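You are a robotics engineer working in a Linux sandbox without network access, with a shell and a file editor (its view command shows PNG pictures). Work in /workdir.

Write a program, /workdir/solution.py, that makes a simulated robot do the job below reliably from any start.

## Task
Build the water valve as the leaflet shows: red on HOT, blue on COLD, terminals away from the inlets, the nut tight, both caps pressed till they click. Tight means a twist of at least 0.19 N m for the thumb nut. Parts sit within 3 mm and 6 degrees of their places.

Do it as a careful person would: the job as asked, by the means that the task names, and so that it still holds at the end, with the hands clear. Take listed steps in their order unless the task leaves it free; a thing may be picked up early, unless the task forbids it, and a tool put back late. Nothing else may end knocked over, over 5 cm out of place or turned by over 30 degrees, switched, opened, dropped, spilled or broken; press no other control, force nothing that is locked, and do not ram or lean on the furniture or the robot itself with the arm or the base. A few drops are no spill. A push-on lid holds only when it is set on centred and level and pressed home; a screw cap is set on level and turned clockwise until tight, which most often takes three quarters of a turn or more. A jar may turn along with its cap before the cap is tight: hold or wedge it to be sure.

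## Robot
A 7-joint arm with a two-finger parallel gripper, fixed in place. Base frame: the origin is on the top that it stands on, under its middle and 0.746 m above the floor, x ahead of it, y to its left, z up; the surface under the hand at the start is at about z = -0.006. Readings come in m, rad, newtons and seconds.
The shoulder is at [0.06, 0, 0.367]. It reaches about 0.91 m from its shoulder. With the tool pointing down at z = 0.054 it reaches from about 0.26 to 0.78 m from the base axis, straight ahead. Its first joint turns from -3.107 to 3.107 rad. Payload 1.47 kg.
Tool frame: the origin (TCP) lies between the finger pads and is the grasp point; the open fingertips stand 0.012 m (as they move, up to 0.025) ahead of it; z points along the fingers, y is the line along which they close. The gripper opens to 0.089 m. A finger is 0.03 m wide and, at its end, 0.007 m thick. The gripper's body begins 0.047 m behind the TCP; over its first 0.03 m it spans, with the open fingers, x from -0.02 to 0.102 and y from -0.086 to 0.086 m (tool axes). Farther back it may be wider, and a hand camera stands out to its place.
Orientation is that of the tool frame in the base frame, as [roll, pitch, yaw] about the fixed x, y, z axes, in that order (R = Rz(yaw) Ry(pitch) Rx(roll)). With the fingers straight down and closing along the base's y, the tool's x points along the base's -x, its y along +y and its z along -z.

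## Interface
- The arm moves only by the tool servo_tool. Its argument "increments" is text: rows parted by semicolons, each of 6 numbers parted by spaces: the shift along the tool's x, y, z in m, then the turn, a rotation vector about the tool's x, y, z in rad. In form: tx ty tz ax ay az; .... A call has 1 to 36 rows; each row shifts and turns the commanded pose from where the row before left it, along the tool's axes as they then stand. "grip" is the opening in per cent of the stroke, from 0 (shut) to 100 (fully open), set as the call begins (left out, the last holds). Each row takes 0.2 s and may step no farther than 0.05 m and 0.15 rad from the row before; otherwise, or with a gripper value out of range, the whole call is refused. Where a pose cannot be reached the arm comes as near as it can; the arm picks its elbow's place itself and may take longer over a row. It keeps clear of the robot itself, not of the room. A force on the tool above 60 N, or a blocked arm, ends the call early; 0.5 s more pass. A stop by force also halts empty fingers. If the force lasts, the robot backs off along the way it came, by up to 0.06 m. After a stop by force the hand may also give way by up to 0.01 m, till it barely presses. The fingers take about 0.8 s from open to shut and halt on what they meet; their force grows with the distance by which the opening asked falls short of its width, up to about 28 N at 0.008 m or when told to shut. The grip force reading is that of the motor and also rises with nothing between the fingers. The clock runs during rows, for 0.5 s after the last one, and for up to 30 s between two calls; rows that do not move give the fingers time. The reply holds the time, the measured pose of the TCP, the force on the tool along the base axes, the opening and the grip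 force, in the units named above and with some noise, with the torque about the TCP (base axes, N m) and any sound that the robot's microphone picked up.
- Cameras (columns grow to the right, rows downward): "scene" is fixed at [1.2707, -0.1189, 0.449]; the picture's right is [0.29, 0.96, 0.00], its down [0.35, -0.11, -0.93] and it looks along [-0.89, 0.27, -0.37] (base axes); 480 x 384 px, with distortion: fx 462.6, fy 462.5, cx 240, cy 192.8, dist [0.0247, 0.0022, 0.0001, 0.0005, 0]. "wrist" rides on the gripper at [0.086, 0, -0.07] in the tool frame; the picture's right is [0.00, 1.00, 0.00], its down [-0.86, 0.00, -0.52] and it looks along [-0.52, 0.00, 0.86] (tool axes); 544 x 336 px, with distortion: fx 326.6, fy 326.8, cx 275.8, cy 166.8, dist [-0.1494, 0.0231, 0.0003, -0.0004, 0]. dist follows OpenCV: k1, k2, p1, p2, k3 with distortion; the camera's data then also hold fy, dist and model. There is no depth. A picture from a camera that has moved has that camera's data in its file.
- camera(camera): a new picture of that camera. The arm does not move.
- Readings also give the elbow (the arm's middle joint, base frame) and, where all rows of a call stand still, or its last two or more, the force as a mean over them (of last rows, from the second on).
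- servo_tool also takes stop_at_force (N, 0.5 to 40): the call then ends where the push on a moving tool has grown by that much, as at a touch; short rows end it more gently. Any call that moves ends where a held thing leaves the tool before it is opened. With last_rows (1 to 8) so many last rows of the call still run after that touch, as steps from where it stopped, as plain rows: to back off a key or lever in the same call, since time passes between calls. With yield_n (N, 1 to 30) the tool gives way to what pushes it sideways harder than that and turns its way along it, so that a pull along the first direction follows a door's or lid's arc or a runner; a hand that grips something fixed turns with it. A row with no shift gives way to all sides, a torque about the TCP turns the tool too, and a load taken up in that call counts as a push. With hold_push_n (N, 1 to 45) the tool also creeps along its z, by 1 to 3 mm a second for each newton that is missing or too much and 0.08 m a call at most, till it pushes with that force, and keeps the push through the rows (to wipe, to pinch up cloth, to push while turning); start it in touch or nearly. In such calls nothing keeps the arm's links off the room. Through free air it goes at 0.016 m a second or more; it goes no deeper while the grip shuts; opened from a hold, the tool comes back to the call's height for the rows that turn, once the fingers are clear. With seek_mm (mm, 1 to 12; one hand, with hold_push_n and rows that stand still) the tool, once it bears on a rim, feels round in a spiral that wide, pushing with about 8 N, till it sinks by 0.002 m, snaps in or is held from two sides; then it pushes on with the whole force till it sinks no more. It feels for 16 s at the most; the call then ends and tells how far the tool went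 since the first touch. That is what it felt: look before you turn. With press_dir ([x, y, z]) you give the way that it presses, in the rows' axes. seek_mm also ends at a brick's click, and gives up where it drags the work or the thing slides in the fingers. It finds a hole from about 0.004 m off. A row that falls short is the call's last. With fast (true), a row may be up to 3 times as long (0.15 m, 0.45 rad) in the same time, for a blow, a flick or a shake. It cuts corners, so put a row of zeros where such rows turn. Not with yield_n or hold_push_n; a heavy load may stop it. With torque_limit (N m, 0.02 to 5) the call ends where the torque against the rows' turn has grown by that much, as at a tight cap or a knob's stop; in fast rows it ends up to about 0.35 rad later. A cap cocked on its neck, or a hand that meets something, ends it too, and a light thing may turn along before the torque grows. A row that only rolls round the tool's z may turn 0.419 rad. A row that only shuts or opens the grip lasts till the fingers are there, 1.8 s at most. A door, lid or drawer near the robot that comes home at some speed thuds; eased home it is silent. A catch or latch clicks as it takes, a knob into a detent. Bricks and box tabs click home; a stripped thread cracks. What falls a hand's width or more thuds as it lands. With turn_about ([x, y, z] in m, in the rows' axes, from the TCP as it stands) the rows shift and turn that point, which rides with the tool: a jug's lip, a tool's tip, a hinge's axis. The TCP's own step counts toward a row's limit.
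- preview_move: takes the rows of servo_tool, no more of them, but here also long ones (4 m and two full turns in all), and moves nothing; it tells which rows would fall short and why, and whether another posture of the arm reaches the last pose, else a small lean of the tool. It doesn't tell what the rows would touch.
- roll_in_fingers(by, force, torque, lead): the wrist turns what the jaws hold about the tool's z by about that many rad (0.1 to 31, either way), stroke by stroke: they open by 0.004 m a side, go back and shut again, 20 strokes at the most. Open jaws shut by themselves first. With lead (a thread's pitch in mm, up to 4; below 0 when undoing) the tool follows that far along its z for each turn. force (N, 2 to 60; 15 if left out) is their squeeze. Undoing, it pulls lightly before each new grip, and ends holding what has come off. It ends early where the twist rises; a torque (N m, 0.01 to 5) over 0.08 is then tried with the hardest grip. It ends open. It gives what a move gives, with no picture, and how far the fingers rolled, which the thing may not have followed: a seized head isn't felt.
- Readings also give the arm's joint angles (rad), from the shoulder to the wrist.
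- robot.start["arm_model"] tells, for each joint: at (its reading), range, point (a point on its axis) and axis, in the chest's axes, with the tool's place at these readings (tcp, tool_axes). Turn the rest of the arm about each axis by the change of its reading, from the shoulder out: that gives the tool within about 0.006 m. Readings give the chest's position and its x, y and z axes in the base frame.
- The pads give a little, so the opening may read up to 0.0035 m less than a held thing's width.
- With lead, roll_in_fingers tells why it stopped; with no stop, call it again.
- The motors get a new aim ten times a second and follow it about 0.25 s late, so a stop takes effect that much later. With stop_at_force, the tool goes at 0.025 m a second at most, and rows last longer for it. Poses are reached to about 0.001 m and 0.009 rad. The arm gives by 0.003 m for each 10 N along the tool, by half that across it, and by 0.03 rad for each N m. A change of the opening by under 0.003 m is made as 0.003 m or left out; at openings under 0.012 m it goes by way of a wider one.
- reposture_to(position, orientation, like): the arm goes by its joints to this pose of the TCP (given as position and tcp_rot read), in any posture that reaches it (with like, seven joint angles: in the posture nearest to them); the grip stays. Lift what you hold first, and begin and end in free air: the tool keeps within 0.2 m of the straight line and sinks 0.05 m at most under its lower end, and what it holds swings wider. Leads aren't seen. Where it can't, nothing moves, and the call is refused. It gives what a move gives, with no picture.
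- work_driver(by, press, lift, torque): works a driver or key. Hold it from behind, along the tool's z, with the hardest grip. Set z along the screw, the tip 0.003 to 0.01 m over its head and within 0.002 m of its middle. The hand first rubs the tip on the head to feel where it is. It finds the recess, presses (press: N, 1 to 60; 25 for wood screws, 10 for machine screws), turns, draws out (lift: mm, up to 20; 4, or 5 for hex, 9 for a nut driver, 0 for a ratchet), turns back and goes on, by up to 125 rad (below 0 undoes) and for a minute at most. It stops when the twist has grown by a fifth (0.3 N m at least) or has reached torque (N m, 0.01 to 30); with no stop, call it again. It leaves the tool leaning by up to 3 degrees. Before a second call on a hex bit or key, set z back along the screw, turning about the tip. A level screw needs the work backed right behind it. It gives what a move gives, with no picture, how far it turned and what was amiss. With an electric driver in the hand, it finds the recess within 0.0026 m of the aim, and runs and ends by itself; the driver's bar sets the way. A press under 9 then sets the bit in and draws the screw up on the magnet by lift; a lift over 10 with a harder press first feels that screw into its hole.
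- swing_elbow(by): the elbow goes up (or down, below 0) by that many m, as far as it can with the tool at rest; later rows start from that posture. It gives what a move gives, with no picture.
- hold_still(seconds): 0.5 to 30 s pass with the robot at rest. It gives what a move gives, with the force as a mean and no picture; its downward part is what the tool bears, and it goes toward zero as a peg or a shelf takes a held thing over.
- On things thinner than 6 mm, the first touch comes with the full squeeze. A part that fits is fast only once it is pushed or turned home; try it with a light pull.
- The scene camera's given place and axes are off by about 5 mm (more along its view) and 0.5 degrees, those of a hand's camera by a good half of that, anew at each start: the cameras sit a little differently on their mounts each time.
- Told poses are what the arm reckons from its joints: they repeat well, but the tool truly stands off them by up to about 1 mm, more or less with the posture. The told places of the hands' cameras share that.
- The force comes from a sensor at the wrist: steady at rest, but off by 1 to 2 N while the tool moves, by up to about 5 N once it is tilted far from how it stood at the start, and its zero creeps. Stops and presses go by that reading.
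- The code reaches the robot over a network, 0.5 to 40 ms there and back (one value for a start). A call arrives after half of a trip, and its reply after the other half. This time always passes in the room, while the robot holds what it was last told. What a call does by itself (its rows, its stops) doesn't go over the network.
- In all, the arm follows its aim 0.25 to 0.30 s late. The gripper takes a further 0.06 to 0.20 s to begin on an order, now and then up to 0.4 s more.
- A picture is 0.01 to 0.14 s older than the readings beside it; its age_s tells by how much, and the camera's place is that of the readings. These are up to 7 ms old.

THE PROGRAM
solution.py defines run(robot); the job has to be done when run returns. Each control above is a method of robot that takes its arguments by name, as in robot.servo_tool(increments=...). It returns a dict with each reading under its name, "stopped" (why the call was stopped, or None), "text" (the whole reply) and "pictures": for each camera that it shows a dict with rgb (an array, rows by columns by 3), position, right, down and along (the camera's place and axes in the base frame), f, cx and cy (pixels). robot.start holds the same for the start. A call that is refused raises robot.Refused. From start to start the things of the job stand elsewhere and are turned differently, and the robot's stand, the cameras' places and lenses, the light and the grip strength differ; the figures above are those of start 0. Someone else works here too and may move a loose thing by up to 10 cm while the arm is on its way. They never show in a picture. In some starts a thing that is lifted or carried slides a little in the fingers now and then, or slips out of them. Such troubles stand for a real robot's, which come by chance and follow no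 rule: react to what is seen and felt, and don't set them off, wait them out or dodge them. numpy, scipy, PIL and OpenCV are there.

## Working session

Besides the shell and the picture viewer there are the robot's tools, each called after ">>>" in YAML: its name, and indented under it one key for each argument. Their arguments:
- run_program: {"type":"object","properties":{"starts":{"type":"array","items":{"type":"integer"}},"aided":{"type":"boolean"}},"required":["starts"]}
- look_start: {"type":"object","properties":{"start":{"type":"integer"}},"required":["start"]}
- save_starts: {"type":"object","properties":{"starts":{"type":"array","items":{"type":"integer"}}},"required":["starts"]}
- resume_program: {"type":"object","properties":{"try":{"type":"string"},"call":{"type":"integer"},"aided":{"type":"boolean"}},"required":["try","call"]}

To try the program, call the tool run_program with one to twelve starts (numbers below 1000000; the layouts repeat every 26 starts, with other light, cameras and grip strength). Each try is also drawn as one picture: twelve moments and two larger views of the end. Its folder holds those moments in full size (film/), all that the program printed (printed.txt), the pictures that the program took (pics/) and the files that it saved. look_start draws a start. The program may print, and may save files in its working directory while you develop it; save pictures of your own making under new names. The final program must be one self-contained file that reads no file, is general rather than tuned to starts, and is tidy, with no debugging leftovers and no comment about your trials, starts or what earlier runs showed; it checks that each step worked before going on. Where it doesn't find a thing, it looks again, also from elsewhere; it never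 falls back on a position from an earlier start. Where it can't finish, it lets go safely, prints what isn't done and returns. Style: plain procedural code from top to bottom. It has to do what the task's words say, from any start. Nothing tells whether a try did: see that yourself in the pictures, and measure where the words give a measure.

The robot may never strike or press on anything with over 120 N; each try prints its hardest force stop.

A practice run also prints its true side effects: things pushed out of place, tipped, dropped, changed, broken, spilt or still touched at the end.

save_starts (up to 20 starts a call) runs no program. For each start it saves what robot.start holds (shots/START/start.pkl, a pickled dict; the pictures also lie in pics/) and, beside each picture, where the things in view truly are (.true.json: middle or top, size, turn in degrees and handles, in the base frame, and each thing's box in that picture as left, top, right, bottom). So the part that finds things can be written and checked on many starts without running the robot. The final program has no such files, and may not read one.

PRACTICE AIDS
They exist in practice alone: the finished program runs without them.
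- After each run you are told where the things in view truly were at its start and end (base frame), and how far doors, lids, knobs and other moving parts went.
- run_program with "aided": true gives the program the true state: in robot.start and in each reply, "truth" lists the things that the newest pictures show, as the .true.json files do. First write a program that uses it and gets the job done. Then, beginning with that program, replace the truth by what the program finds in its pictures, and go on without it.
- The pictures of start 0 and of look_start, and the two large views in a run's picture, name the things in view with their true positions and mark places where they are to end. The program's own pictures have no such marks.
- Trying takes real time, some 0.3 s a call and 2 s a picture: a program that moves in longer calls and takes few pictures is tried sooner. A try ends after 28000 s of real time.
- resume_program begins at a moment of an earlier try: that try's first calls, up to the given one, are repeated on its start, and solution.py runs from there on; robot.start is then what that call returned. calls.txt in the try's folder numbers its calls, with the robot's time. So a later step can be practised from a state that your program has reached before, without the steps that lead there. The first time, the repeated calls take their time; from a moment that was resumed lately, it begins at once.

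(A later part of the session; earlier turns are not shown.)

```bash
cd /workdir; cat src/a_head.py src/b_geo.py src/c_see.py
```

```text
"""Builds the water inlet valve. Lengths are in mm, angles in rad, poses are 4 x 4 matrices."""
from contextlib import suppress
from functools import cache
from types import SimpleNamespace

import cv2
import numpy as np
from numpy.lib.stride_tricks import sliding_window_view
from scipy.ndimage import uniform_filter
from scipy.optimize import least_squares
from scipy.spatial.transform import Rotation

cv2.setNumThreads(1)

PI = np.pi
UP = np.array([0.0, 0.0, 1.0])
SHOULDER = np.array([60.0, 0.0, 367.0])
STAND = (-135, 138, -122, 232, -50, 102)
CRUISE = 175
STAGE = 480
TILTS = (0, -0.15, -0.3, -0.45, -0.6, -0.8, -1, 0.15, 0.3, 0.45, 0.6)

# Layers of a picture: two for the direction of edges, then one for each class of colour.
EDGE_COS, EDGE_SIN, TABLE, THING, RED, BLUE, BRASS, GREY, DARK, LIGHT = range(10)
MIRROR = 'grey when it lies, but the colour of the table when it stands'
BORDER = 64

# Shapes stand on z = 0. A cone is (colour, x, y, z0, z1, r0, r1), a box is
# (colour, x0, x1, y0, y1, z0, z1), a hole is (x, y, z0, z1, r). A plain is a circle (z, r) that
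# shows no edge; a pipe is a box that only hides things; the mark is the radius of a circle that only
# the foot shows. The valve's x runs from HOT to COLD and its y from the inlets to the outlet.
SIDES = (-29, 29)
SHAPES = {
    'valve': dict(
        cones=[(THING, x, y, z0, z1, r, r) for x in SIDES for y, z0, z1, r in
               ((0, 30, 43.5, 18.1), (-52, 47, 50, 16.6), (-52, 50, 60, 13.4))]
        + [(THING, 0, 0, 84, 101, 3, 3)],
        boxes=[(THING, -82, 82, -88.2, 33.8, 0, 13.7), (THING, -72, 72, -82.4, 23.7, 15.9, 16),
               (RED, -49, -9, -81.2, -70.4, 16, 16.1), (BLUE, 9, 49, -81.2, -70.4, 16, 16.1)],
        holes=[(x, y, z0, z1, r) for x in SIDES for y, z0, z1, r in
               ((0, 36, 43.5, 12.7), (-52, 50, 60, 10), (-52, 49.9, 50, 5.9))],
        pipes=[(-4.6, 4.6, -4.6, 4.6, 16, 84), (-7, 7, 0, 44, 20, 34), (-42, -16, -64, 13, 16, 33),
               (16, 42, -64, 13, 16, 33), (-40, -18, -63, -41, 16, 47), (18, 40, -63, -41, 16, 47)]),
    'diaphragm': dict(cones=[(GREY, 0, 0, 0, 3, 12, 12), (BRASS, 0, 0, 3, 17, 6.6, 6.6)],
                      holes=[(0, 0, 3, 17, 4.6)]),
    'plunger': dict(cones=[(MIRROR, 0, 0, 0, 1.7, 2.8, 4), (MIRROR, 0, 0, 1.7, 30.3, 4, 4), (GREY, 0, 0, 30.3, 32, 4, 2.8)]),
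    'guide tube': dict(cones=[(GREY, 0, 0, 0, 4.5, 12, 12), (GREY, 0, 0, 4.5, 7.7, 16, 16),
                              (GREY, 0, 0, 7.7, 18.7, 9.7, 9.7), (GREY, 0, 0, 18.7, 51, 6.6, 6.6),
                              (GREY, 0, 0, 51, 55, 6.6, 4.6)]),
    'yoke plate': dict(boxes=[(BRASS, -44, 44, -13, 13, 0, 3)],
                       holes=[(-29, 0, 0, 3, 7), (0, 0, 0, 3, 3.3), (29, 0, 0, 3, 7)]),
    'thumb nut': dict(cones=[(BRASS, 0, 0, 0, 7, 7, 7), (BRASS, 0, 0, 7, 17, 12.4, 12.4)],
                      holes=[(0, 0, 0, 17, 3.1)]),
    'inlet screen': dict(cones=[(DARK, 0, 0, 0, 4, 9.4, 9.4), (LIGHT, 0, 0, 4, 19, 9.4, 9.4)],
                         pipes=[(-3, 3, -3, 3, 19, 22.6)]),
}
for word, colour in (('red', RED), ('blue', BLUE)):
    SHAPES[word + ' cap'] = dict(cones=[(colour, 0, 0, 0, 25.6, 16, 16)], holes=[(0, 0, 0, 23, 13.7)],
                                 plains=[(25.6, 6.9)], mark=13.5)
    SHAPES[word + ' solenoid'] = dict(
        cones=[(colour, 0, 0, 0, 26, 16, 16)], holes=[(0, 0, 0, 26, 6.9)], mark=8.7,
        boxes=[(colour, -9, 9, 12, 22.2, 5, 21.3)] + [(None, x - 0.4, x + 0.4, 22, 31, 10, 16.4) for x in (-5.1, 5.1)])

# patch: colour, radius and height of what shows best from above. width: how thick the part is
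# where it is held. shoulder: the height that the fingers must stay over. tip: height of their ends. entry
# and seat: height of its foot over the table where it meets the valve, and where it is home.
# leans: how far its axis is from upright when it lies on another face. steady: the lean from which
# it still falls back on its foot.
PARTS = {kind: SimpleNamespace(**dict(zip('patch width shoulder tip entry seat leans steady'.split(), row)))
         for kinds, *row in (
    (['diaphragm'], (THING, 12, 6), 13.2, 3, 8.5, 43.5, 36, (1.94, PI), 0.7),
    (['plunger'], (GREY, 4, 31), 8, 0, 16.5, 53, 39, (PI / 2,), 0.1),
    (['guide tube'], (GREY, 15, 14), 13.2, 19, 32, 71, 39, (1.78,), 0.3),
    (['red solenoid'], (RED, 18, 16), 32, 0, 12, 94, 57.7, (PI / 2,), 0.45),
    (['blue solenoid'], (BLUE, 18, 16), 32, 0, 12, 94, 57.7, (PI / 2,), 0.45),
    (['yoke plate'], (BRASS, 24, 12), 26, -12, -5, 101, 83.7, (), 0),
    (['thumb nut'], (BRASS, 13, 13), 24.8, 0, 6, 101, 86.7, (0.91, PI / 2, PI), 0.3),
    (['inlet screen'], (GREY, 11, 12), 18.8, 0, 11, 60, 50, (PI / 2, PI), 0.35),
    (['red cap'], (RED, 18, 14), 32, 0, 8, 72, 50, (PI / 2, PI), 0.45),
    (['blue cap'], (BLUE, 18, 14), 32, 0, 8, 72, 50, (PI / 2, PI), 0.45)) for kind in kinds}

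REVERSIBLE = ('plunger', 'yoke plate')

# The leaflet's steps: the part and its place on the valve.
STEPS = ([(kind, x, 0) for kind in ('diaphragm', 'plunger', 'guide tube') for x in SIDES]
         + [('red solenoid', -29, 0), ('blue solenoid', 29, 0), ('yoke plate', 0, 0), ('thumb nut', 0, 0),
            ('inlet screen', -29, -52), ('inlet screen', 29, -52), ('red cap', -29, -52), ('blue cap', 29, -52)])

# What the program knows while it runs.
W = SimpleNamespace()


class Trouble(Exception):
    """A step can't be done."""


class Setback(Exception):
    """A step went wrong, but may be tried again."""


# ---------------------------------------------------------------- geometry

def frame(place=(0, 0, 0), yaw=0.0, lean=0.0, spin=0.0):
    pose = np.eye(4)
    pose[:3, :3] = Rotation.from_euler('ZYZ', [yaw, lean, spin]).as_matrix()
    pose[:3, 3] = place
    return pose


def apply(pose, points):
    return np.asarray(points) @ pose[:3, :3].T + pose[:3, 3]


def local(pose, points):
    return (np.asarray(points) - pose[:3, 3]) @ pose[:3, :3]


def between(first, second):
    return np.linalg.solve(first, second)


def shifted(pose, by, turn=(0, 0, 0)):
    """The pose moved along, and turned about, the base axes through its own origin."""
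    new = pose.copy()
    new[:3, :3] = Rotation.from_rotvec(turn).as_matrix() @ pose[:3, :3]
    new[:3, 3] += by
    return new


def wrap(angle):
    return (angle + PI) % (2 * PI) - PI


def yaw_of(pose):
    return np.arctan2(-pose[0, 1], pose[1, 1])


def apart(first, second):
    return np.linalg.norm(first[:2, 3] - second[:2, 3])


def grid(*axes):
    return np.stack(np.meshgrid(*axes, indexing='ij'), -1).reshape(-1, len(axes)).astype(float)


def circle(x, y, z, radius, count):
    angle = np.arange(count) * 2 * PI / count
    cos, sin = np.cos(angle), np.sin(angle)
    return np.stack([x + radius * cos, y + radius * sin, z + 0 * cos, -sin, cos, 0 * cos], 1)


def segment(start, end, pitch):
    way = np.subtract(end, start)
    length = np.linalg.norm(way)
    count = int(length / pitch + 0.3)
    return np.hstack([start + np.outer(np.arange(count) + 0.5, way) / max(count, 1), np.tile(way / length, (count, 1))])


def box_gap(limits, points):
    gaps = [np.maximum(limits[2 * i] - points[..., i], points[..., i] - limits[2 * i + 1]) for i in range(3)]
    return np.maximum(np.maximum(gaps[0], gaps[1]), gaps[2])


def gap(kind, points):
    """Rough distance of points, given in a shape's frame, from that shape; negative inside."""
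    shape = SHAPES[kind]
    px, py, pz = points[..., 0], points[..., 1], points[..., 2]
    least = np.full(px.shape, 1e3, px.dtype)
    for _, x, y, z0, z1, r0, r1 in shape.get('cones', ()):
        side = np.sqrt((px - x) ** 2 + (py - y) ** 2) - r0 - (r1 - r0) * np.clip((pz - z0) / (z1 - z0), 0, 1)
        least = np.minimum(least, np.maximum(side, np.maximum(z0 - pz, pz - z1)))
    for limits in shape.get('boxes', []) + shape.get('pipes', []):
        least = np.minimum(least, box_gap(limits[-6:], points))
    for x, y, z0, z1, radius in shape.get('holes', ()):
        inside = ((px - x) ** 2 + (py - y) ** 2 < radius ** 2) & (pz >= z0) & (pz <= z1)
        least = np.where(inside, np.maximum(least, 0), least)
    return least


def outline(kind, pose, eye, pitch):
    """Points on the edges that the eye sees, in the shape's frame, with their directions and weights."""
    shape = SHAPES[kind]
    eye = local(pose, eye)
    rings, lines = set(), []
    for _, x, y, z0, z1, r0, r1 in shape.get('cones', ()):
        rings |= {(x, y, z0, r0), (x, y, z1, r1)}
        off = np.hypot(eye[0] - x, eye[1] - y)
        at_eye = r0 + (r1 - r0) * (eye[2] - z0) / (z1 - z0)
        for side in (-1, 1) if abs(at_eye) < off else ():
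            angle = np.arctan2(eye[1] - y, eye[0] - x) + side * np.arccos(at_eye / off)
            out = np.array([np.cos(angle), np.sin(angle), 0])
            lines.append(segment((x, y, z0) + r0 * out, (x, y, z1) + r1 * out, pitch * np.linalg.norm(eye) / off))
    for x, y, z0, z1, radius in shape.get('holes', ()):
        rings |= {(x, y, z0, radius), (x, y, z1, radius)}
    for _, x0, x1, y0, y1, z0, z1 in shape.get('boxes', ()):
        corners = grid((x0, x1), (y0, y1), (z0, z1))
        lines += [segment(corners[i], corners[i | bit], pitch) for i in range(8) for bit in (1, 2, 4) if not i & bit]
    lines += [circle(*ring, int(2 * PI * max(ring[3], 5) / pitch) + 4) for ring in sorted(rings)]
    count = sum(map(len, lines))
    lines += [circle(0, 0, z, radius, int(2 * PI * radius / pitch)) for z, radius in shape.get('plains', ())]
    edges = np.vstack(lines)
    weight = np.where(np.arange(len(edges)) < count, 1.0, -2.0)
    toward = eye - edges[:, :3]
    toward /= np.linalg.norm(toward, axis=1, keepdims=True)
    steps = np.cumsum(np.linspace(0.6, 4, 36))[:, None]
    seen = gap(kind, (edges[:, None, :3] + toward[:, None] * steps).astype(np.float32)).min(1) > -0.15
    return edges[seen, :3], edges[seen, 3:], weight[seen]


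def pieces(kind, pose):
    """The colour and the hull points of each convex piece of a shape, from the lowest up."""
    shape = SHAPES[kind]
    found = [(paint, np.vstack([circle(x, y, z0, r0, 16), circle(x, y, z1, r1, 16)])[:, :3])
             for paint, x, y, z0, z1, r0, r1 in shape.get('cones', ())]
    found += [(box[0], grid(box[1:3], box[3:5], box[5:7])) for box in shape.get('boxes', ())]
    return [(paint, apply(pose, points)) for paint, points in sorted(found, key=lambda piece: piece[1][:, 2].max())]


def hull(kind, pose):
    return np.vstack([points for _, points in pieces(kind, pose)])


def skin(kind, pose):
    """Points all over the outside of a shape."""
    shape = SHAPES[kind]
    points = [circle(x, y, z, radius, 24)[:, :3] for _, x, y, z0, z1, r0, r1 in shape.get('cones', ())
              for z, radius in np.linspace((z0, r0), (z1, r1), int((z1 - z0) / 2.5) + 2)]
    points += [grid(*(np.linspace(low, high, int((high - low) / 7) + 2) for low, high in np.reshape(box[-6:], (3, 2))))
               for box in shape.get('boxes', []) + shape.get('pipes', [])]
    return apply(pose, np.vstack(points))


@cache
def height_of(kind):
    return skin(kind, np.eye(4))[:, 2].max()


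def middle(kind, pose):
    return apply(pose, UP * height_of(kind) / 2)


def flipped(kind, pose):
    return pose @ frame(UP * height_of(kind), lean=PI)


# ---------------------------------------------------------------- pictures

def soft(value, width):
    return np.clip(0.5 + value / width, 0, 1)


def fingertip(width):
    """How far the fingertips stand ahead of the TCP."""
    return np.interp(width, (0, 20, 36, 53, 72, 89), (24.4, 25, 24.4, 22.6, 18.5, 12.6))


def prepare(shot, tool, width):
    """Turns a wrist picture into layers of edge direction and of colour class."""
    told = frame(np.multiply(shot['position'], 1000))
    told[:3, :3] = Rotation.from_matrix(np.transpose([shot['right'], shot['down'], shot['along']])).as_matrix()
    pic = SimpleNamespace(told=told, focal=np.array([shot['f'], shot.get('fy', shot['f'])]),
                          centre=np.array([shot['cx'], shot['cy']]), dist=np.array(shot.get('dist', np.zeros(5)), float))
    rgb = np.asarray(shot['rgb'], np.float32)
    pic.open = np.ones(rgb.shape[:2], np.uint8)
    for side in (-1, 1):
        finger = np.vstack([grid((-18, 18), (width / 2 - 3, width / 2 + out), [fingertip(width) - back])
                            for out, back in ((11, -2), (34, 45), (50, 80))]) * (1, side, 1)
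        cv2.fillConvexPoly(pic.open, cv2.convexHull(project(pic, apply(tool, finger)).astype(np.int32)), 0)

    logs = np.log(cv2.GaussianBlur(rgb, (0, 0), 0.9) + 6)
    red, blue = logs[..., 0] - logs[..., 1], logs[..., 2] - logs[..., 1]
    green = -0.6 * red - 0.4 * blue
    sample = (green > 0.07) & (red < -0.05) & (blue < 0.08) & (pic.open > 0)
    if sample.mean() > 0.03:
        W.green, W.red = np.median(green[sample]), np.median(red[sample])
    table = soft(green / W.green - 0.52, 0.3) * soft(red / W.red - 0.35, 0.3) * soft(0.24 - blue, 0.1)
    thing = 1 - table
    grey = thing * soft(0.3 - abs(red), 0.15) * soft(0.4 - abs(blue), 0.15)
    lighting = cv2.GaussianBlur(np.dstack([(table + 0.01) * logs[..., 1], table + 0.01]), (0, 0), 7)
    dimness = lighting[..., 0] / lighting[..., 1] - logs[..., 1]
    dark, glint = soft(dimness - 0.35, 0.3), 0.65 * np.maximum(soft(-dimness - 0.3, 0.2), soft(rgb.min(2) - 215, 30))
    classes = [table, thing, soft(red - 0.3, 0.2), soft(blue - red - 0.5, 0.2) * soft(blue - 0.14, 0.1),
               thing * np.maximum(soft(-blue - 0.3, 0.2), glint), grey, grey * dark, grey * (1 - dark)]

    sharp = cv2.GaussianBlur(rgb, (0, 0), 0.6)
    shade = np.dstack([np.log(sharp + 15), 2 * green])
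    dx, dy = (cv2.Scharr(shade, -1, i, 1 - i, scale=1 / 32) for i in (1, 0))
    xx, yy, xy = (dx * dx).sum(2), (dy * dy).sum(2), (dx * dy).sum(2)
    total = xx + yy + 0.06 ** 2
    layers = np.rint(100 * np.stack([(xx - yy) / total, 2 * xy / total] + classes)).astype(np.int8)
    pic.layers = np.pad(layers, ((0, 0), (BORDER, BORDER), (BORDER, BORDER)))
    pic.tones = (32 * sharp - 16 * sharp.mean(2, keepdims=True)).astype(np.int16)
    return pic


def camera(pic, mount=None):
    mount = W.mount if mount is None else mount
    return pic.told @ shifted(np.eye(4), mount[:3], mount[3:] / 1000)


def project(pic, points, mount=None):
    seen = local(camera(pic, mount), points)
    x, y = (seen[..., i] / np.maximum(seen[..., 2], 5) for i in (0, 1))
    k1, k2, p1, p2, k3 = pic.dist
    r2 = np.minimum(x * x + y * y, 2)
    scale = 1 + r2 * (k1 + r2 * (k2 + r2 * k3)) + 2 * (p1 * y + p2 * x)
    return np.stack([x * scale + p2 * r2, y * scale + p1 * r2], -1) * pic.focal + pic.centre


def unproject(pic, pixel, height):
    """The point at that height which a pixel shows."""
    flat = ((np.asarray(pixel, float) - pic.centre) / pic.focal).reshape(1, 1, 2)
    eye = camera(pic)
    ray = eye[:3, :3] @ np.append(cv2.undistortPoints(flat, np.eye(3), pic.dist), 1)
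    return eye[:3, 3] + ray * (height - eye[2, 3]) / min(ray[2], -0.05)


def shown(pic, pixels, margin=2):
    """Which pixels lie in the picture and not behind the fingers."""
    size = np.array(pic.open.shape[::-1])
    col, row = np.clip(np.rint(pixels), 0, size - 1).astype(int).T
    return ((pixels >= margin) & (pixels < size - margin)).all(-1) & (pic.open[row, col] > 0)


def without(pic, things, margin=4):
    """The picture with these things, given as kinds and poses, left out."""
    rest = SimpleNamespace(**dict(vars(pic), open=pic.open.copy()))
    for kind, pose in things:
        for _, points in pieces(kind, pose):
            cv2.fillConvexPoly(rest.open, cv2.convexHull(np.rint(project(pic, points)).astype(np.int32)), 0)
    rest.open = cv2.erode(rest.open, np.ones((2 * margin + 1, 2 * margin + 1)))
    return rest


def changes(pic, earlier):
    """The picture with all that an earlier one from the same place also shows counted as table."""
    now, then = (cv2.GaussianBlur(np.log(np.float32(view.tones + view.tones.mean(2, keepdims=True) + 400)), (0, 0), 0.8)
                 for view in (pic, earlier))
    corners = apply(W.valve, grid((-70, 70), (-80, 25), (25,)))
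    warp = cv2.getPerspectiveTransform(*(np.float32(project(view, corners)) for view in (earlier, pic)))
    then = cv2.warpPerspective(then, warp, pic.open.shape[::-1], borderMode=cv2.BORDER_REPLICATE)
    now -= np.median(now - then, axis=(0, 1))
    now, then = (np.dstack([logs.mean(2), 2.5 * np.diff(logs)]) for logs in (now, then))
    near = np.ones((3, 3))
    new = soft(np.maximum(now - cv2.dilate(then, near), cv2.erode(then, near) - now).max(2) - 0.12, 0.12)
    new = np.pad(cv2.morphologyEx(new, cv2.MORPH_CLOSE, near), BORDER)
    new *= np.pad(0.3 + 0.7 * without(pic, W.fitted, 1).open, BORDER)
    layers = pic.layers * new
    layers[:TABLE] = pic.layers[:TABLE] * np.minimum(0.3 + 2 * cv2.dilate(new, near), 1)
    layers[TABLE] = np.maximum(pic.layers[TABLE], 100 - 100 * new)
    return SimpleNamespace(**dict(vars(pic), layers=layers.astype(np.int8)))


def layer_at(pic, layer, pixels):
    col, row = np.clip(np.rint(pixels) + BORDER, 0, np.array(pic.layers.shape[:0:-1]) - 1).astype(int).T
    return pic.layers[layer, row, col] / 100


def traced(pic, pose, points, along):
    """The pixels of points on a shape's edges, and the normals of these edges in the picture."""
    pixels, ahead = project(pic, apply(pose, [points, points + 0.1 * along]))
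    normal = (ahead - pixels)[:, ::-1] * (1, -1)
    return pixels, normal / (np.linalg.norm(normal, axis=1, keepdims=True) + 1e-9)


def edges_in(pic, kind, pose, spacing):
    """The shape's edge points, their pixels, their normals in the picture and their weights."""
    eye = camera(pic)[:3, 3]
    pitch = spacing * np.linalg.norm(eye - pose[:3, 3]) / pic.focal[0]
    points, along, weight = outline(kind, pose, eye, pitch * (2 if kind == 'valve' else 1))
    return points, *traced(pic, pose, points, along), weight


def sweep(pic, layer, pixels, weight, reach):
    """A weighted sum of a layer over the pixels, for each shift of them by up to reach."""
    windows = sliding_window_view(pic.layers[layer], (2 * reach + 1, 2 * reach + 1))
    col, row = np.clip(np.rint(pixels) + BORDER - reach, 0, np.array(windows.shape[1::-1]) - 1).astype(int).T
    return np.einsum('i,ijk->jk', np.float32(weight / 100), windows[row, col].astype(np.float32))


def edge_sweep(pic, pixels, normal, weight, reach):
    return (sweep(pic, EDGE_COS, pixels, weight * (normal[:, 0] ** 2 - normal[:, 1] ** 2), reach)
            + sweep(pic, EDGE_SIN, pixels, weight * 2 * normal[:, 0] * normal[:, 1], reach))


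def scores(pic, kind, pose, reach):
    """How well, from 0 to 1, a shape fits a picture for each shift by up to reach pixels."""
    _, pixels, normal, weight = edges_in(pic, kind, pose, 2)
    edge = edge_sweep(pic, pixels, normal, weight / weight[weight > 0].sum(), reach)

    corner = np.floor(pixels.min(0)) - 8
    canvas = np.zeros(np.minimum(pixels.max(0) - corner + 9, 900).astype(int)[::-1], np.uint8)
    from_top = local(pose, pic.told[:3, 3])[2] > 0
    patches = pieces(kind, pose)[::1 if from_top else -1]
    patches += [(None, apply(pose, circle(x, y, z1 if from_top else z0, r, 16)[:, :3]))
                for x, y, z0, z1, r in SHAPES[kind].get('holes', ()) if r < 10]
    for paint, points in patches:
        shape = cv2.convexHull(np.rint((project(pic, points) - corner) * 8).astype(np.int32))
        paint = (abs(pose[2, 2]) < 0.7 and GREY) if paint == MIRROR else paint
        cv2.fillConvexPoly(canvas, shape, paint or 1, shift=3)
    outside = cv2.distanceTransform(np.uint8(canvas == 0), cv2.DIST_L2, 3)
    canvas[(outside > 2) & (outside < 5)] = TABLE
    shares, weights = {}, []
    for paint in np.unique(canvas[canvas > 1]):
        spots = np.argwhere(canvas == paint)[:, ::-1] + corner
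        weights += [len(spots) if paint in (DARK, LIGHT) else 1] * int(paint != TABLE)
        spots = spots[::len(spots) // 90 + 1]
        shares[paint] = sweep(pic, paint, spots, np.full(len(spots), 1 / len(spots)), reach)
    around = 0.4 + 0.6 * shares.pop(TABLE, 1)
    colour = sum(weight * share for weight, share in zip(weights, shares.values())) / max(sum(weights), 1)
    return np.sqrt(np.maximum(edge, 0) * colour * around)


def match(pic, kind, pose, reach):
    """Slides a shape by up to reach pixels; gives the best score and the pose there."""
    score = scores(pic, kind, pose, reach)
    best = np.unravel_index(score.argmax(), score.shape)
    centre = middle(kind, pose)
    return score[best], shifted(pose, unproject(pic, project(pic, centre) + best[::-1] - reach, centre[2]) - centre)


def likeness(pic, kind, pose, reach=2):
    """How well, from 0 to 1, the edges of a shape that the fingers may partly hide show in their place."""
    _, pixels, normal, weight = edges_in(pic, kind, pose, 2)
    weight = 1.0 * (weight > 0) * shown(pic, pixels)
    return edge_sweep(pic, pixels, normal, weight / max(weight.sum(), 1), reach).max()


def nearest_edges(pic, pixels, normal, reach):
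    """How far along each normal the clearest nearby edge lies, and how strong it is."""
    steps = np.arange(-reach - 1, reach + 1.01, 0.25)
    profile = 0
    for aside in (-1, 0, 1):
        spots = (pixels + aside * normal[:, ::-1] * (1, -1))[:, None] + normal[:, None] * steps[:, None]
        profile += cv2.remap(pic.tones, spots.astype(np.float32), None, cv2.INTER_CUBIC, borderMode=cv2.BORDER_REPLICATE) / 48
    rise = np.linalg.norm(profile[:, 6:] - profile[:, :-6], axis=2)
    before, here, after, steps = rise[:, :-2], rise[:, 1:-1], rise[:, 2:], steps[4:-4]
    merit = np.sqrt(here) * ((here >= before) & (here > after)) * np.exp(-0.7 * (steps / reach) ** 2)
    best = np.arange(len(merit)), merit.argmax(1)
    finer = 0.125 * (before - after)[best] / np.minimum((before - 2 * here + after)[best], -1e-6)
    return steps[best[1]] + np.clip(finer, -0.2, 0.2), merit[best] ** 2


def refine(pics, kind, pose, free, reaches=(3, 2, 1.5)):
    """Fits a shape's edges to pictures. free lists what may change: 0 to 2 its place, 3 to 5 its
    turn, 6 to 11 the camera's mounting. Gives the pose; the mounting is kept in W."""
    free = list(free)
    for reach in reaches:
        found = []
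        for pic in pics:
            points, pixels, normal, weight = edges_in(pic, kind, pose, 2)
            offset, strength = nearest_edges(pic, pixels, normal, reach)
            good = (strength > 4) & (weight > 0) & shown(pic, pixels, 4)
            found.append((pic, points[good], (pixels + normal * offset[:, None])[good], normal[good]))

        def changed(values):
            change = np.zeros(12)
            change[free] = values
            return shifted(pose, change[:3], change[3:6] / 50), W.mount + change[6:]

        def misfit(values):
            new, mount = changed(values)
            return np.concatenate([((project(pic, apply(new, points), mount) - pixels) * normal).sum(1)
                                   for pic, points, pixels, normal in found] + [0.05 * values])

        pose, W.mount = changed(least_squares(misfit, np.zeros(len(free)), loss='cauchy', f_scale=reach / 4,
                                              max_nfev=10, xtol=1e-3, ftol=1e-4).x)
    return pose


def blobs(pic, paint, radius, height, count):
    """The places at that height where the picture best shows a patch of that colour and radius."""
    size = radius * pic.focal[0] / np.linalg.norm(unproject(pic, pic.centre, height) - camera(pic)[:3, 3])
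    layer, table = (pic.layers[i, BORDER:-BORDER, BORDER:-BORDER] / np.float32(100) for i in (paint, TABLE))
    inner, outer = (int(size * factor) | 1 for factor in (1.5, 4))
    patch = cv2.GaussianBlur(cv2.blur(layer * pic.open, (inner, inner)), (0, 0), 1 + size / 8)
    merit = (patch - cv2.blur(layer, (outer, outer))) * cv2.blur(table, (outer + 8, outer + 8))
    peaks = np.argwhere((merit == cv2.dilate(merit, np.ones((inner + 6, inner + 6)))) & (merit > 0.06))
    peaks = peaks[np.argsort(-merit[tuple(peaks.T)])[:count]]
    return [unproject(pic, peak[::-1], height) for peak in peaks], size
```

```bash
cd /workdir; cat src/d_move.py src/e_find.py
```

```text
# ---------------------------------------------------------------- moving

def hand(place, heading, tilt=0.0):
    """A tool pose. The camera looks toward the heading; a tilt above 0 swings the fingers that way."""
    return frame(place, heading, PI - tilt)


def tilt_of(pose):
    return np.arctan2(-pose[2, 0], -pose[2, 2])


def inward(place):
    """The heading from a place to the shoulder."""
    return np.arctan2(place[1], place[0] - SHOULDER[0]) + PI


def polar(pose):
    """A tool pose as distance, direction to the shoulder, height, turn of the wrist and tilt."""
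    place = pose[:3, 3]
    return np.array([np.hypot(*(place - SHOULDER)[:2]), inward(place), place[2],
                     wrap(yaw_of(pose) - inward(place)), tilt_of(pose)])


def from_polar(distance, direction, height, turn=0.0, tilt=0.0):
    place = (SHOULDER[0] - distance * np.cos(direction), -distance * np.sin(direction), height)
    return hand(place, direction + turn, tilt)


def posture(pose, most_roll=2.85):
    """Joint angles, elbow up, for a tool pose, and whether the pose is within reach."""
    wrist = apply(pose, (0, 0, -246.8)) - SHOULDER
    swing = np.arctan2(wrist[1], wrist[0])
    out = np.array([np.cos(swing), np.sin(swing), 0])
    slant = np.arctan2(pose[:3, 2] @ out, -pose[2, 2])
    ahead, above = wrist @ out - 76 * np.cos(slant), wrist[2] - 76 * np.sin(slant)
    span, upper, fore = np.hypot(ahead, above), 297.7, 351.2
    elbow = np.arccos(np.clip((upper ** 2 + fore ** 2 - span ** 2) / (2 * upper * fore), -1, 1))
    lift = np.arccos(np.clip((upper ** 2 + span ** 2 - fore ** 2) / (2 * upper * span), -1, 1))
    second, fourth = np.arctan2(ahead, above) - lift - 0.1773, PI + 0.3998 - elbow
    roll = -wrap(yaw_of(pose) - swing - PI)
    joints = [swing, second, 0.0, fourth, 0.0, PI - slant - second - fourth, roll]
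    return joints, 158 < span < 640 and abs(roll) <= most_roll and second > -0.75


def hand_boxes(width, opening):
    """Half of the gripper as boxes in the tool frame, with the room that a finger needs to open."""
    tip, inner, outer = fingertip(width), width / 2, opening / 2
    return [(-15, 15, inner, outer + 7, tip - 15, tip), (-15, 15, inner, outer + 14, tip - 38, tip - 15),
            (-20, 20, 0, outer + 38, -47, tip - 38), (-22, 22, 0, 86, -200, -44), (20, 104, 0, 20, -200, -47),
            (-50, 50, 0, 50, -300, -105), (-115, 0, 0, 70, -300, -205)]


@cache
def hand_points():
    """Points on the outside of the gripper's body, its camera and the wrist, in the tool frame."""
    return np.vstack([grid((-20, 20), (-86, -43, 0, 43, 86), (-77, -47)), grid((60, 102), (-18, 18), (-90, -47)),
                      grid((-15, 15), (-60, 60), (-20,))] + [circle(0, 0, z, 55, 14)[:, :3] for z in range(-290, -100, 30)])


def room(points):
    """How far points are from the leaflet and the robot's stand."""
    gaps = box_gap(STAND, points)
    if W.leaflet is not None:
        near = local(W.leaflet, points)
        sheet = 0.454 * near[..., 2] - 0.891 * near[..., 1]
        gaps = np.minimum(gaps, np.maximum(box_gap((-210, 210, 0, 400, -50, 265), near), sheet))
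    return gaps


def note(reply):
    """Keeps the readings of a reply."""
    W.reply, W.width = reply, reply['width'] * 1000
    W.tool = frame(np.multiply(reply['position'], 1000))
    W.tool[:3, :3] = Rotation.from_euler('xyz', reply['tcp_rot']).as_matrix()
    W.aim, W.heard = W.tool, W.heard + str(reply.get('heard') or '')
    if W.held and (W.width < 2.5 or 'left the tool' in (reply['stopped'] or '')):
        lost, W.held = W.held, None
        lose(lost.kind)
        raise Setback('it slipped out of the fingers')
    if W.held and W.width < W.held.width - 5:
        W.held.width = W.width
        raise Setback('it moved in the fingers')
    return reply


def expect(kind, pose):
    """Notes a place at which to look first for a part of that kind."""
    W.loose.append(SimpleNamespace(kind=kind, pose=pose, score=1.0, lead=0.0))


def lose(kind):
    """Notes that a part went astray under the hand."""
    W.astray.add(kind)
    expect(kind, frame((*W.tool[:2, 3], W.table)))
    expect(kind, W.valve)


def servo(rows, **options):
    text = '; '.join(' '.join(f'{value:.6f}' for value in row) for row in rows)
    return note(W.robot.servo_tool(increments=text, **options))


def slide(goal, step=35.0, pause=0, opening=None, **options):
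    """Moves the tool in a straight line; gives why it stopped early, or None."""
    start = W.aim
    way = goal[:3, 3] - start[:3, 3]
    turn = Rotation.from_matrix(between(start, goal)[:3, :3]).as_rotvec()
    count = int(min(max(np.linalg.norm(way) / step, np.linalg.norm(turn) / 0.12) + 1, 36 - pause))
    rows = [np.append(Rotation.from_rotvec(-turn * i / count).apply(way @ start[:3, :3] / 1000), turn) / count
            for i in range(count)]
    if opening is not None:
        options['grip'] = float(np.clip(opening / 0.89, 0, 100))
    stopped = servo(rows + [np.zeros(6)] * pause, **options)['stopped']
    if not stopped and np.linalg.norm(W.tool[:3, 3] - goal[:3, 3]) < 15:
        W.aim = goal
    elif stopped and "row's line" in stopped:
        W.aim = shifted(start, way * ((W.tool[:3, 3] - start[:3, 3]) @ way) / max(way @ way, 1e-9))
    return stopped


def set_fingers(opening):
    slide(W.aim, pause=2, opening=opening)


def swing(goal):
    """Moves the arm by its joints."""
    try:
        stopped = note(W.robot.reposture_to(
            position=(goal[:3, 3] / 1000).tolist(), like=[float(angle) for angle in posture(goal)[0]],
            orientation=Rotation.from_matrix(goal[:3, :3]).as_euler('xyz').tolist()))['stopped']
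    except W.robot.Refused:
        stopped = any(slide(from_polar(*where)) for where in np.linspace(polar(W.aim), polar(goal), 5)[1:])
    if stopped:
        raise Setback('the arm was stopped on its way')
    if np.linalg.norm(W.tool[:3, 3] - goal[:3, 3]) < 15:
        W.aim = goal


def drawn_back(pose, height):
    """The pose drawn back along the fingers until it is at least that high over the table."""
    return pose @ frame((0, 0, max(W.table + height - pose[2, 3], 0) / pose[2, 2]))


def overhead(pose):
    """A pose above the given one from which the hand and its load pass over the valve."""
    where = polar(drawn_back(pose, 85))
    where[2] = max(where[2], W.table + CRUISE)
    for _ in range(20):
        if not posture(from_polar(*where), PI)[1]:
            where[0] += 5 * np.sign(450 - where[0])
    return from_polar(*where)


def travel(goal):
    """Takes the hand up and then, round the leaflet, to above the goal."""
    start, end = overhead(W.aim), overhead(goal)
    if start[2, 3] > W.aim[2, 3] + 12:
        if abs(tilt_of(W.aim)) > 0.05:
            slide(drawn_back(W.aim, 85))
        slide(start)
    points = np.vstack([hand_points(), grid((-25, 25), (-50, 50), (50,))])
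    needed = min(25, room(apply(start, points)).min() - 3, room(apply(end, points)).min() - 3)
    first, last = polar(start), polar(end)
    half = (first + last) / 2
    routes = [[]] + [[half + (back, aside, 0, 0, 0)] for back in (0, -70, -140) for aside in (0, -0.2, 0.2, -0.4, 0.4)]
    routes += [[np.where(np.arange(5) == 2, W.table + height, ends) for ends in (first, last)] for height in (260, 350)]
    for route in routes:
        stops = [first, *route, last]
        path = [from_polar(*where) for a, b in zip(stops, stops[1:]) for where in np.linspace(a, b, 14)]
        if all(posture(from_polar(*stop))[1] for stop in route) and min(room(apply(pose, points)).min() for pose in path) >= needed:
            break
    for stop in route:
        swing(from_polar(*stop))
    swing(end)


def picture():
    return prepare(W.robot.camera(camera='wrist')['pictures']['wrist'], W.tool, W.width)


def picture_from(pose):
    travel(pose)
    slide(pose, pause=1, opening=89)
    return picture()


def can_reach(pose):
    return posture(pose)[1] and room(apply(pose, hand_points())).min() > 20


def view_down(place, height, aside=0.0):
    """A tool pose, at least that high over the table, from which the camera looks down at a place."""
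    distance = np.hypot(place[0] - SHOULDER[0], place[1])
    eye = np.clip(distance + 30, 330 + 0.3 * height, 790 - 0.45 * height)
    slant = np.arctan2(eye - distance, height + 100)
    pose = from_polar(eye, inward(place), 0, 0, slant - 0.5) @ frame((-86, aside, 70))
    pose[2, 3] = W.table + height
    if height < 330 and not can_reach(pose):
        return view_down(place, height + 15, 0.8 * aside)
    return pose

# ---------------------------------------------------------------- finding things

def best_of(results):
    return max(results, key=lambda result: result[0], default=(0, None))


def find_valve():
    """Looks over the table from high up until the valve shows."""
    found = []
    for direction in (0, 0.45, -0.45, 0.9, -0.9):
        pic = picture_from(from_polar(380, PI + direction, 390, 0, -0.5))
        for place in blobs(pic, THING, 65, W.table + 15, 3)[0]:
            poses = [frame(place - 15 * UP, yaw) @ frame((0, 27, 0)) for yaw in np.arange(60) * PI / 30]
            _, pose = best_of(match(pic, 'valve', pose, 24) for pose in poses)
            pose = refine([pic], 'valve', match(pic, 'valve', pose, 24)[1], (0, 1, 5))
            found.append((match(pic, 'valve', pose, 1)[0], pose))
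        score, W.valve = best_of(found)
        print('valve', round(float(score), 2))  #D
        if score > 0.45:
            break
    if score < 0.35:
        raise Trouble('the valve was not found')
    return pic


def survey(height):
    """Pictures of the table all round the valve."""
    spots = [(-330, -190), (-330, 60), (-110, 60), (-110, -190), (110, -190), (110, 60), (330, 60), (330, -190)]
    return [picture_from(view_down(apply(W.valve, (x, y, 0)), height)) for x, y in spots]


def find_leaflet(pics):
    """Finds the front edge of the leaflet as the border of the table that no picture shows."""
    cells = grid(np.arange(-700, 700, 5), np.arange(-200, 700, 5), (0,))
    bare, seen = np.zeros(len(cells)), np.zeros(len(cells), bool)
    for pic in pics:
        pixels = project(pic, apply(W.valve, cells))
        visible = shown(pic, pixels)
        bare, seen = np.maximum(bare, layer_at(pic, TABLE, pixels) * visible), seen | visible
    windows = sliding_window_view(np.float32((2 * bare - 1) * seen).reshape(280, 180), (121, 70))
    rim = grid(np.arange(-225, 226, 10), np.arange(-15, 140, 10), (0,))
    offset = box_gap((-210, 210, 0, 400, -99, 99), rim)
    rim, sign = rim[abs(offset) < 20], np.sign(offset[abs(offset) < 20])
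    places = grid(np.arange(-300, 301, 5), np.arange(50, 400, 5), (0,))
    found = []
    for yaw in np.arange(-0.7, 0.71, 0.025):
        index = np.rint((places[0] + apply(frame(yaw=yaw), rim) - cells[0]) / 5).astype(int)
        scores = np.tensordot(np.float32(sign), windows[index[:, 0], index[:, 1]], 1) / len(sign)
        found.append((scores.max(), W.valve @ frame(places[scores.argmax()], yaw)))
    score, W.leaflet = best_of(found)
    print('leaflet', round(float(score), 2), between(W.valve, W.leaflet)[:2, 3].round(), round(yaw_of(between(W.valve, W.leaflet)), 2))  #D


def valve_heading():
    """The heading along the valve's row of cups that suits the wrist better."""
    return min((yaw_of(W.valve), yaw_of(W.valve) + PI), key=lambda heading: abs(wrap(heading - inward(W.valve[:3, 3]))))


def fit_valve(pics):
    """Fits the valve's pose and the camera's mounting to pictures taken from several sides."""
    for _ in range(2):
        poses = [refine([pic], 'valve', match(pic, 'valve', W.valve, 30)[1], (0, 1, 2, 5), (7, 5, 3)) for pic in pics]
        effect = np.vstack([np.hstack([np.eye(3), -pic.told[:3, :2]]) for pic in pics])
        offsets = np.ravel([pose[:3, 3] - W.valve[:3, 3] for pose in poses])
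        change = least_squares(lambda values: effect @ values - offsets, np.zeros(5), loss='soft_l1').x
        turn = np.median([yaw_of(between(W.valve, pose)) for pose in poses])
        W.valve = shifted(W.valve, change[:3], turn * UP)
        W.mount[:2] += change[3:]
    W.valve = refine(pics, 'valve', W.valve, (0, 1, 2, 5, 6, 7, 9, 10, 11), (4, 3, 2))
    if np.median([match(pic, 'valve', W.valve, 0)[0] for pic in pics]) < 0.4:
        raise Trouble('the valve could not be measured')


def measure_valve():
    """Finds the valve's pose and the camera's mounting together, from close pictures and one touch."""
    W.bare_valve = []
    target = apply(W.valve, (0, -25, 35))
    for turn, height in ((-2.7, 180), (-2, 240), (-1.3, 175), (-0.6, 240), (0, 150), (0.6, 240), (1.3, 175), (2, 240), (2.7, 180)):
        pose = hand((*target[:2], W.table + height), inward(target) + turn) @ frame((0.4 * height - 75, 0, 0))
        if can_reach(pose):
            W.bare_valve.append((pose, picture_from(pose)))
    pics = [pic for _, pic in W.bare_valve]
    fit_valve(pics)
    W.table = W.valve[2, 3]

    rim = hand(apply(W.valve, (SIDES[0], -63.7, 60 + fingertip(0))), valve_heading())
    travel(rim)
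    slide(shifted(rim, 20 * UP), opening=0, pause=4)
    if not slide(shifted(rim, -15 * UP), step=1, stop_at_force=3):
        raise Trouble('the valve was not felt where it was seen')
    rise = W.tool[2, 3] - rim[2, 3]
    W.mount[:3] += rise * pics[0].told[2, :3]
    W.valve = refine(pics, 'valve', shifted(W.valve, rise * UP), (0, 1, 5, 6, 7, 8, 9, 10, 11), (2, 1.5))
    W.table = W.valve[2, 3]
    print('measured', W.valve[:3, 3].round(1), round(yaw_of(W.valve), 3), 'mount', W.mount.round(1), 'rise', round(rise, 1), [round(float(match(pic, 'valve', W.valve, 0)[0]), 2) for pic in pics])  #D
    return pics


def is_round(kind):
    return 'boxes' not in SHAPES[kind]


def upright(pose):
    return pose[2, 2] > 0.99999


def resting_poses(kind, fallen):
    """The ways in which a part can rest on the table, with its middle over the origin."""
    poses = []
    for lean in PARTS[kind].leans if fallen else (0,):
        yaws = [0] if is_round(kind) and lean in (0, PI) else np.arange(24) * PI / (24 if kind == 'yoke plate' else 12)
        spins = (0,) if is_round(kind) or not lean else (-0.35, PI / 2, PI + 0.35)
        for pose in (frame(yaw=yaw, lean=lean, spin=spin) for yaw in yaws for spin in spins):
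            poses.append(shifted(pose, (*-middle(kind, pose)[:2], W.table - skin(kind, pose)[:, 2].min())))
    if kind == 'yoke plate':
        poses = [frame((0, 0, W.table + (0 if fallen else 12)), yaw) for yaw in np.arange(24) * PI / 24]
    return poses


def settle(pics, kind, pose, free=(0, 1)):
    """A part's pose fitted to pictures, with its turn on the table where that shows."""
    return refine(pics, kind, pose, free if is_round(kind) and abs(pose[2, 2]) > 0.99 else (*free, 5))


def on_worktop(place):
    x, y, _ = local(W.valve, place)
    return (abs(x) < 600 and -450 < y < 320 and not (abs(x) < 80 and -86 < y < 32)
            and room(np.array([*place[:2], W.table])) > -25)


def in_view(pic, kind, pose):
    return shown(pic, project(pic, hull(kind, pose))).all()


def agreement(pics, kind, pose, reach):
    """A part's mean score, leaving out the pictures that show it worst."""
    scores = sorted(match(pic, kind, pose, reach)[0] for pic in pics)
    return np.mean(scores[len(scores) // 3:])


def search(pics, kind, fallen=False, near=None):
    """Where the pictures show such a part on the table, or near a place: scores and poses, the best first."""
    paint, radius, height = PARTS[kind].patch
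    poses, found = resting_poses(kind, fallen), []
    for pic in pics:
        places, size = blobs(pic, paint, radius, W.table + (min(height, radius) if fallen else height), 8)
        for place in filter(on_worktop, places) if near is None else [near]:
            if near is None and sum(score for score, pose in found if np.linalg.norm((middle(kind, pose) - place)[:2]) < 15) > 0.6:
                continue
            score, pose = best_of(match(pic, kind, shifted(pose, (*place[:2], 0)), int(min(max(size, 20 * fallen) + 4, 30))) for pose in poses)
            views = [view for view in pics if in_view(view, kind, pose)]
            views = sorted(views, key=lambda view: np.linalg.norm(view.told[:3, 3] - pose[:3, 3]))[:5 if near is None else 8]
            if score > 0.3 and views and agreement(views, kind, pose, 5) > 0.3:
                pose = settle(views, kind, pose)
                found.append((agreement(views, kind, pose, 2), pose))
    found.sort(key=lambda result: -result[0])
    return [(score, pose) for i, (score, pose) in enumerate(found) if all(apart(pose, other) > 12 for _, other in found[:i])]


def overlap(part, other):
    return gap(part.kind, local(part.pose, skin(other.kind, other.pose))).min() < -1 or apart(part.pose, other.pose) < 8


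def has_room(kind, pose):
    """Whether a part in that pose stays out of the table, the valve and the fitted parts."""
    points = skin(kind, pose)
    gaps = [gap(other, local(place, points)).min() for other, place in [('valve', W.valve)] + W.fitted]
    return min(points[:, 2].min() - W.table, *gaps) > -3.5


def take_stock(pics, sought=None):
    """Brings the list of loose parts up to date. A part's lead is how much better it fits the
    pictures than anything else in its place. The sought kind is also looked for on other faces."""
    kinds = sorted({kind for kind, _, _ in STEPS[len(W.fitted):]})
    found = [SimpleNamespace(kind=kind, pose=pose, score=score - 0.04 * fallen)
             for kind in kinds for fallen in range(1 + (kind == sought)) for score, pose in search(pics, kind, fallen)
             if score > 0.3 and has_room(kind, pose)]
    for part in found:
        rivals = [other for other in found if other is not part and apart(part.pose, other.pose) < 70]
        part.lead = part.score - max((other.score for other in rivals if overlap(part, other) or overlap(other, part)), default=0)
    W.loose = found + [part for part in W.loose
                       if part.pose is W.valve or sum(in_view(pic, part.kind, part.pose) for pic in pics) < 2]
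    return found


def promise(part):
    """How likely it is that a part is what and where it seems, and can be taken."""
    misses = sum(apart(part.pose, tool) < 25 for tool in W.misses)
    return part.score + 2 * min(part.lead, 0) - 0.06 * misses


def pictures_round(kind, pose):
    """Slanting pictures of a part from the sides that the hand can reach."""
    place = middle(kind, pose)
    height = 90 if gap('valve', local(W.valve, place)) > 90 else 130
    headings = np.arctan2(pose[1, 2], pose[0, 2]) + np.arange(6) * PI / 3
    tools = [hand((*place[:2], W.table + height), heading) @ frame((0.9 * height - 25, 0, 0)) for heading in headings]
    return [picture_from(tool) for tool in sorted(filter(can_reach, tools), key=lambda tool: polar(tool)[3])]


def any_attitude(pics, kind, place):
    """The score and the pose of a part that lies near a place at any angle, as when it leans on something."""
    views = [pic for pic in pics if shown(pic, project(pic, place), 15)]
    offsets, reach = grid(*[np.arange(-14, 15)] * 3), 26
    shifts = [(pic, np.rint(project(pic, place + offsets) - project(pic, place)).clip(-reach, reach).astype(int).T + reach)
              for pic in views[::1 + len(views) // 6]]

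    def placed(pose):
        pose = shifted(pose, place - apply(pose, min(PARTS[kind].patch[2], height_of(kind) / 2) * UP))
        total = np.mean([scores(pic, kind, pose, reach)[row, col] for pic, (col, row) in shifts], axis=0)
        return total.max(), shifted(pose, offsets[total.argmax()])

    def polished(pose):
        for reaches in ((4, 3), (2, 1.5)):
            clear = sorted(views, key=lambda pic: match(pic, kind, pose, 2)[0])[len(views) // 3:]
            pose = refine(clear, kind, pose, range(6), reaches)
        return agreement(views, kind, pose, 1) * has_room(kind, pose), pose

    if len(views) < 2:
        return 0, None
    random = np.random.default_rng(0)
    turns = Rotation.from_quat(random.normal(size=(120 if is_round(kind) else 400, 4))).as_rotvec()
    found = [placed(shifted(frame(), 0, turn)) for turn in turns]
    for count, spread in ((8, 0.2), (4, 0.1)):
        found = sorted(found, key=lambda result: -result[0])[:count]
        found = [best_of([best] + [placed(shifted(best[1], 0, turn)) for turn in random.normal(0, spread, (10, 3))]) for best in found]
    return best_of(polished(pose) for _, pose in found)


def foot_down(pics, kind, pose):
    """The pose, or the pose end over end where the pictures show the foot's mark at the top."""
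    evidence = pose[2, 2] if kind in REVERSIBLE else 0
    for pic in pics if 'mark' in SHAPES[kind] else ():
        eye = local(pose, camera(pic)[:3, 3])
        facing = (eye[2] - height_of(kind) / 2) / np.linalg.norm(eye)
        ring = circle(0, 0, height_of(kind) * (facing > 0), SHAPES[kind]['mark'], 60)
        pixels, normal = traced(pic, refine([pic], kind, pose, (0, 1), (2, 1.5)), ring[:, :3], ring[:, 3:])
        if abs(facing) > 0.45 and shown(pic, pixels).all():
            evidence -= facing ** 3 * (edge_sweep(pic, pixels, normal, np.full(60, 1 / 60), 0).max() - 0.42)
    print('  ends', round(float(evidence), 2))  #D
    return flipped(kind, pose) if evidence < 0 else pose


def look_on_table(hunch):
    """Looks for a part near a place; gives its score, its pose and the pictures. A part that isn't
    plainly standing is also looked at from all round."""
    kind = hunch.kind
    pics = [picture_from(view_down(middle(kind, hunch.pose), 135, aside)) for aside in (-45, 45)]
    seen = [part for part in take_stock(pics, kind) if part.kind == kind and apart(part.pose, hunch.pose) < 45]
    W.loose = [other for other in W.loose if not any(other is same for same in seen)]
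    part = max(seen, key=promise, default=None)
    print('locate', kind, hunch.pose[:2, 3].round(), round(float(promise(hunch)), 2), part and np.array([*part.pose[:2, 3].round(), part.pose[2, 2], part.score, part.lead]))  #D
    if part is None or (part.lead < -0.05 and part.score - part.lead > 0.55):
        return 0, None, pics
    pose = settle(pics, kind, part.pose, (0, 1, 2))
    if kind not in W.astray and upright(pose) and part.score > 0.55 and part.lead > 0.05 and abs(pose - part.pose)[2, 3] < 3:
        return part.score, pose, pics

    pics += pictures_round(kind, part.pose)
    place = middle(kind, part.pose)
    score, pose = best_of(found for fallen in (False, True) for found in search(pics, kind, fallen, place))
    print('  round', len(pics), round(float(score), 2), pose is not None and pose[:3, 2:].T.ravel())  #D
    if score < 0.7:
        other_score, other_pose = any_attitude(pics, kind, place)
        print('  any', round(float(other_score), 2), other_pose is not None and other_pose[:3, 2:].T.ravel())  #D
        if other_score > score + 0.05:
            return other_score - 0.05, foot_down(pics, kind, other_pose), pics
    return score, score and foot_down(pics, kind, settle(pics, kind, pose, (0, 1, 2))), pics


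def look_on_valve(kind):
    """The same for a part that fell on the valve: it is sought where the pictures of the valve have changed."""
    pics = [changes(picture_from(tool), earlier) for tool, earlier in W.bare_valve]
    score, pose = best_of(any_attitude(pics, kind, place) for place in new_patches(pics, kind))
    print('on valve', kind, round(float(score), 2), pose is not None and between(W.valve, pose)[:3, 2:].T.ravel())  #D
    return score, score and foot_down(pics, kind, pose), pics


def new_patches(pics, kind):
    """Places on the valve where most of the pictures show the part's colour."""
    paint, radius, _ = PARTS[kind].patch
    cells = apply(W.valve, grid(np.arange(-99, 100, 3), np.arange(-105, 52, 3), np.arange(9, 112, 3)))
    votes = np.sort([layer_at(pic, paint, project(pic, cells)) for pic in pics], axis=0)[len(pics) // 4:].mean(0)
    votes = uniform_filter(votes.reshape(67, 53, 35) ** 3, 3 if radius < 10 else 5).ravel()
    places = []
    while votes.max() > 0.12 and len(places) < 3:
        places.append(cells[votes.argmax()])
        print('  patch', local(W.valve, places[-1]).round(), votes.max().round(2))  #D
        votes[np.linalg.norm(cells - places[-1], axis=1) < 25] = 0
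    return places


def locate(kind):
    """Finds a loose part of that kind and measures it from close by; gives it and the pictures."""
    empty = []
    for height, least in ((None, 0.45), (230, 0.4), (300, 0.3), (180, 0.2)):
        if height:
            take_stock(survey(height), kind)
        if height == 300:
            expect(kind, W.valve)
        for _ in range(6):
            hunches = [part for part in W.loose if part.kind == kind and promise(part) > least
                       and (part.score > 0.62 or all(apart(part.pose, pose) > 30 for pose in empty))]
            if not hunches:
                break
            hunch = max(hunches, key=promise)
            W.loose = [part for part in W.loose if part is not hunch]
            if hunch.pose is not W.valve and not on_worktop(hunch.pose[:3, 3]):
                continue
            score, pose, pics = look_on_valve(kind) if hunch.pose is W.valve else look_on_table(hunch)
            if score > 0.45:
                part = SimpleNamespace(kind=kind, pose=pose, score=max(score, 0.7), lead=1.0)
                W.loose = [other for other in W.loose if other.pose is not W.valve and not overlap(part, other)] + [part]
                return part, pics
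            empty.append(hunch.pose)
    raise Trouble('it was not found')
```

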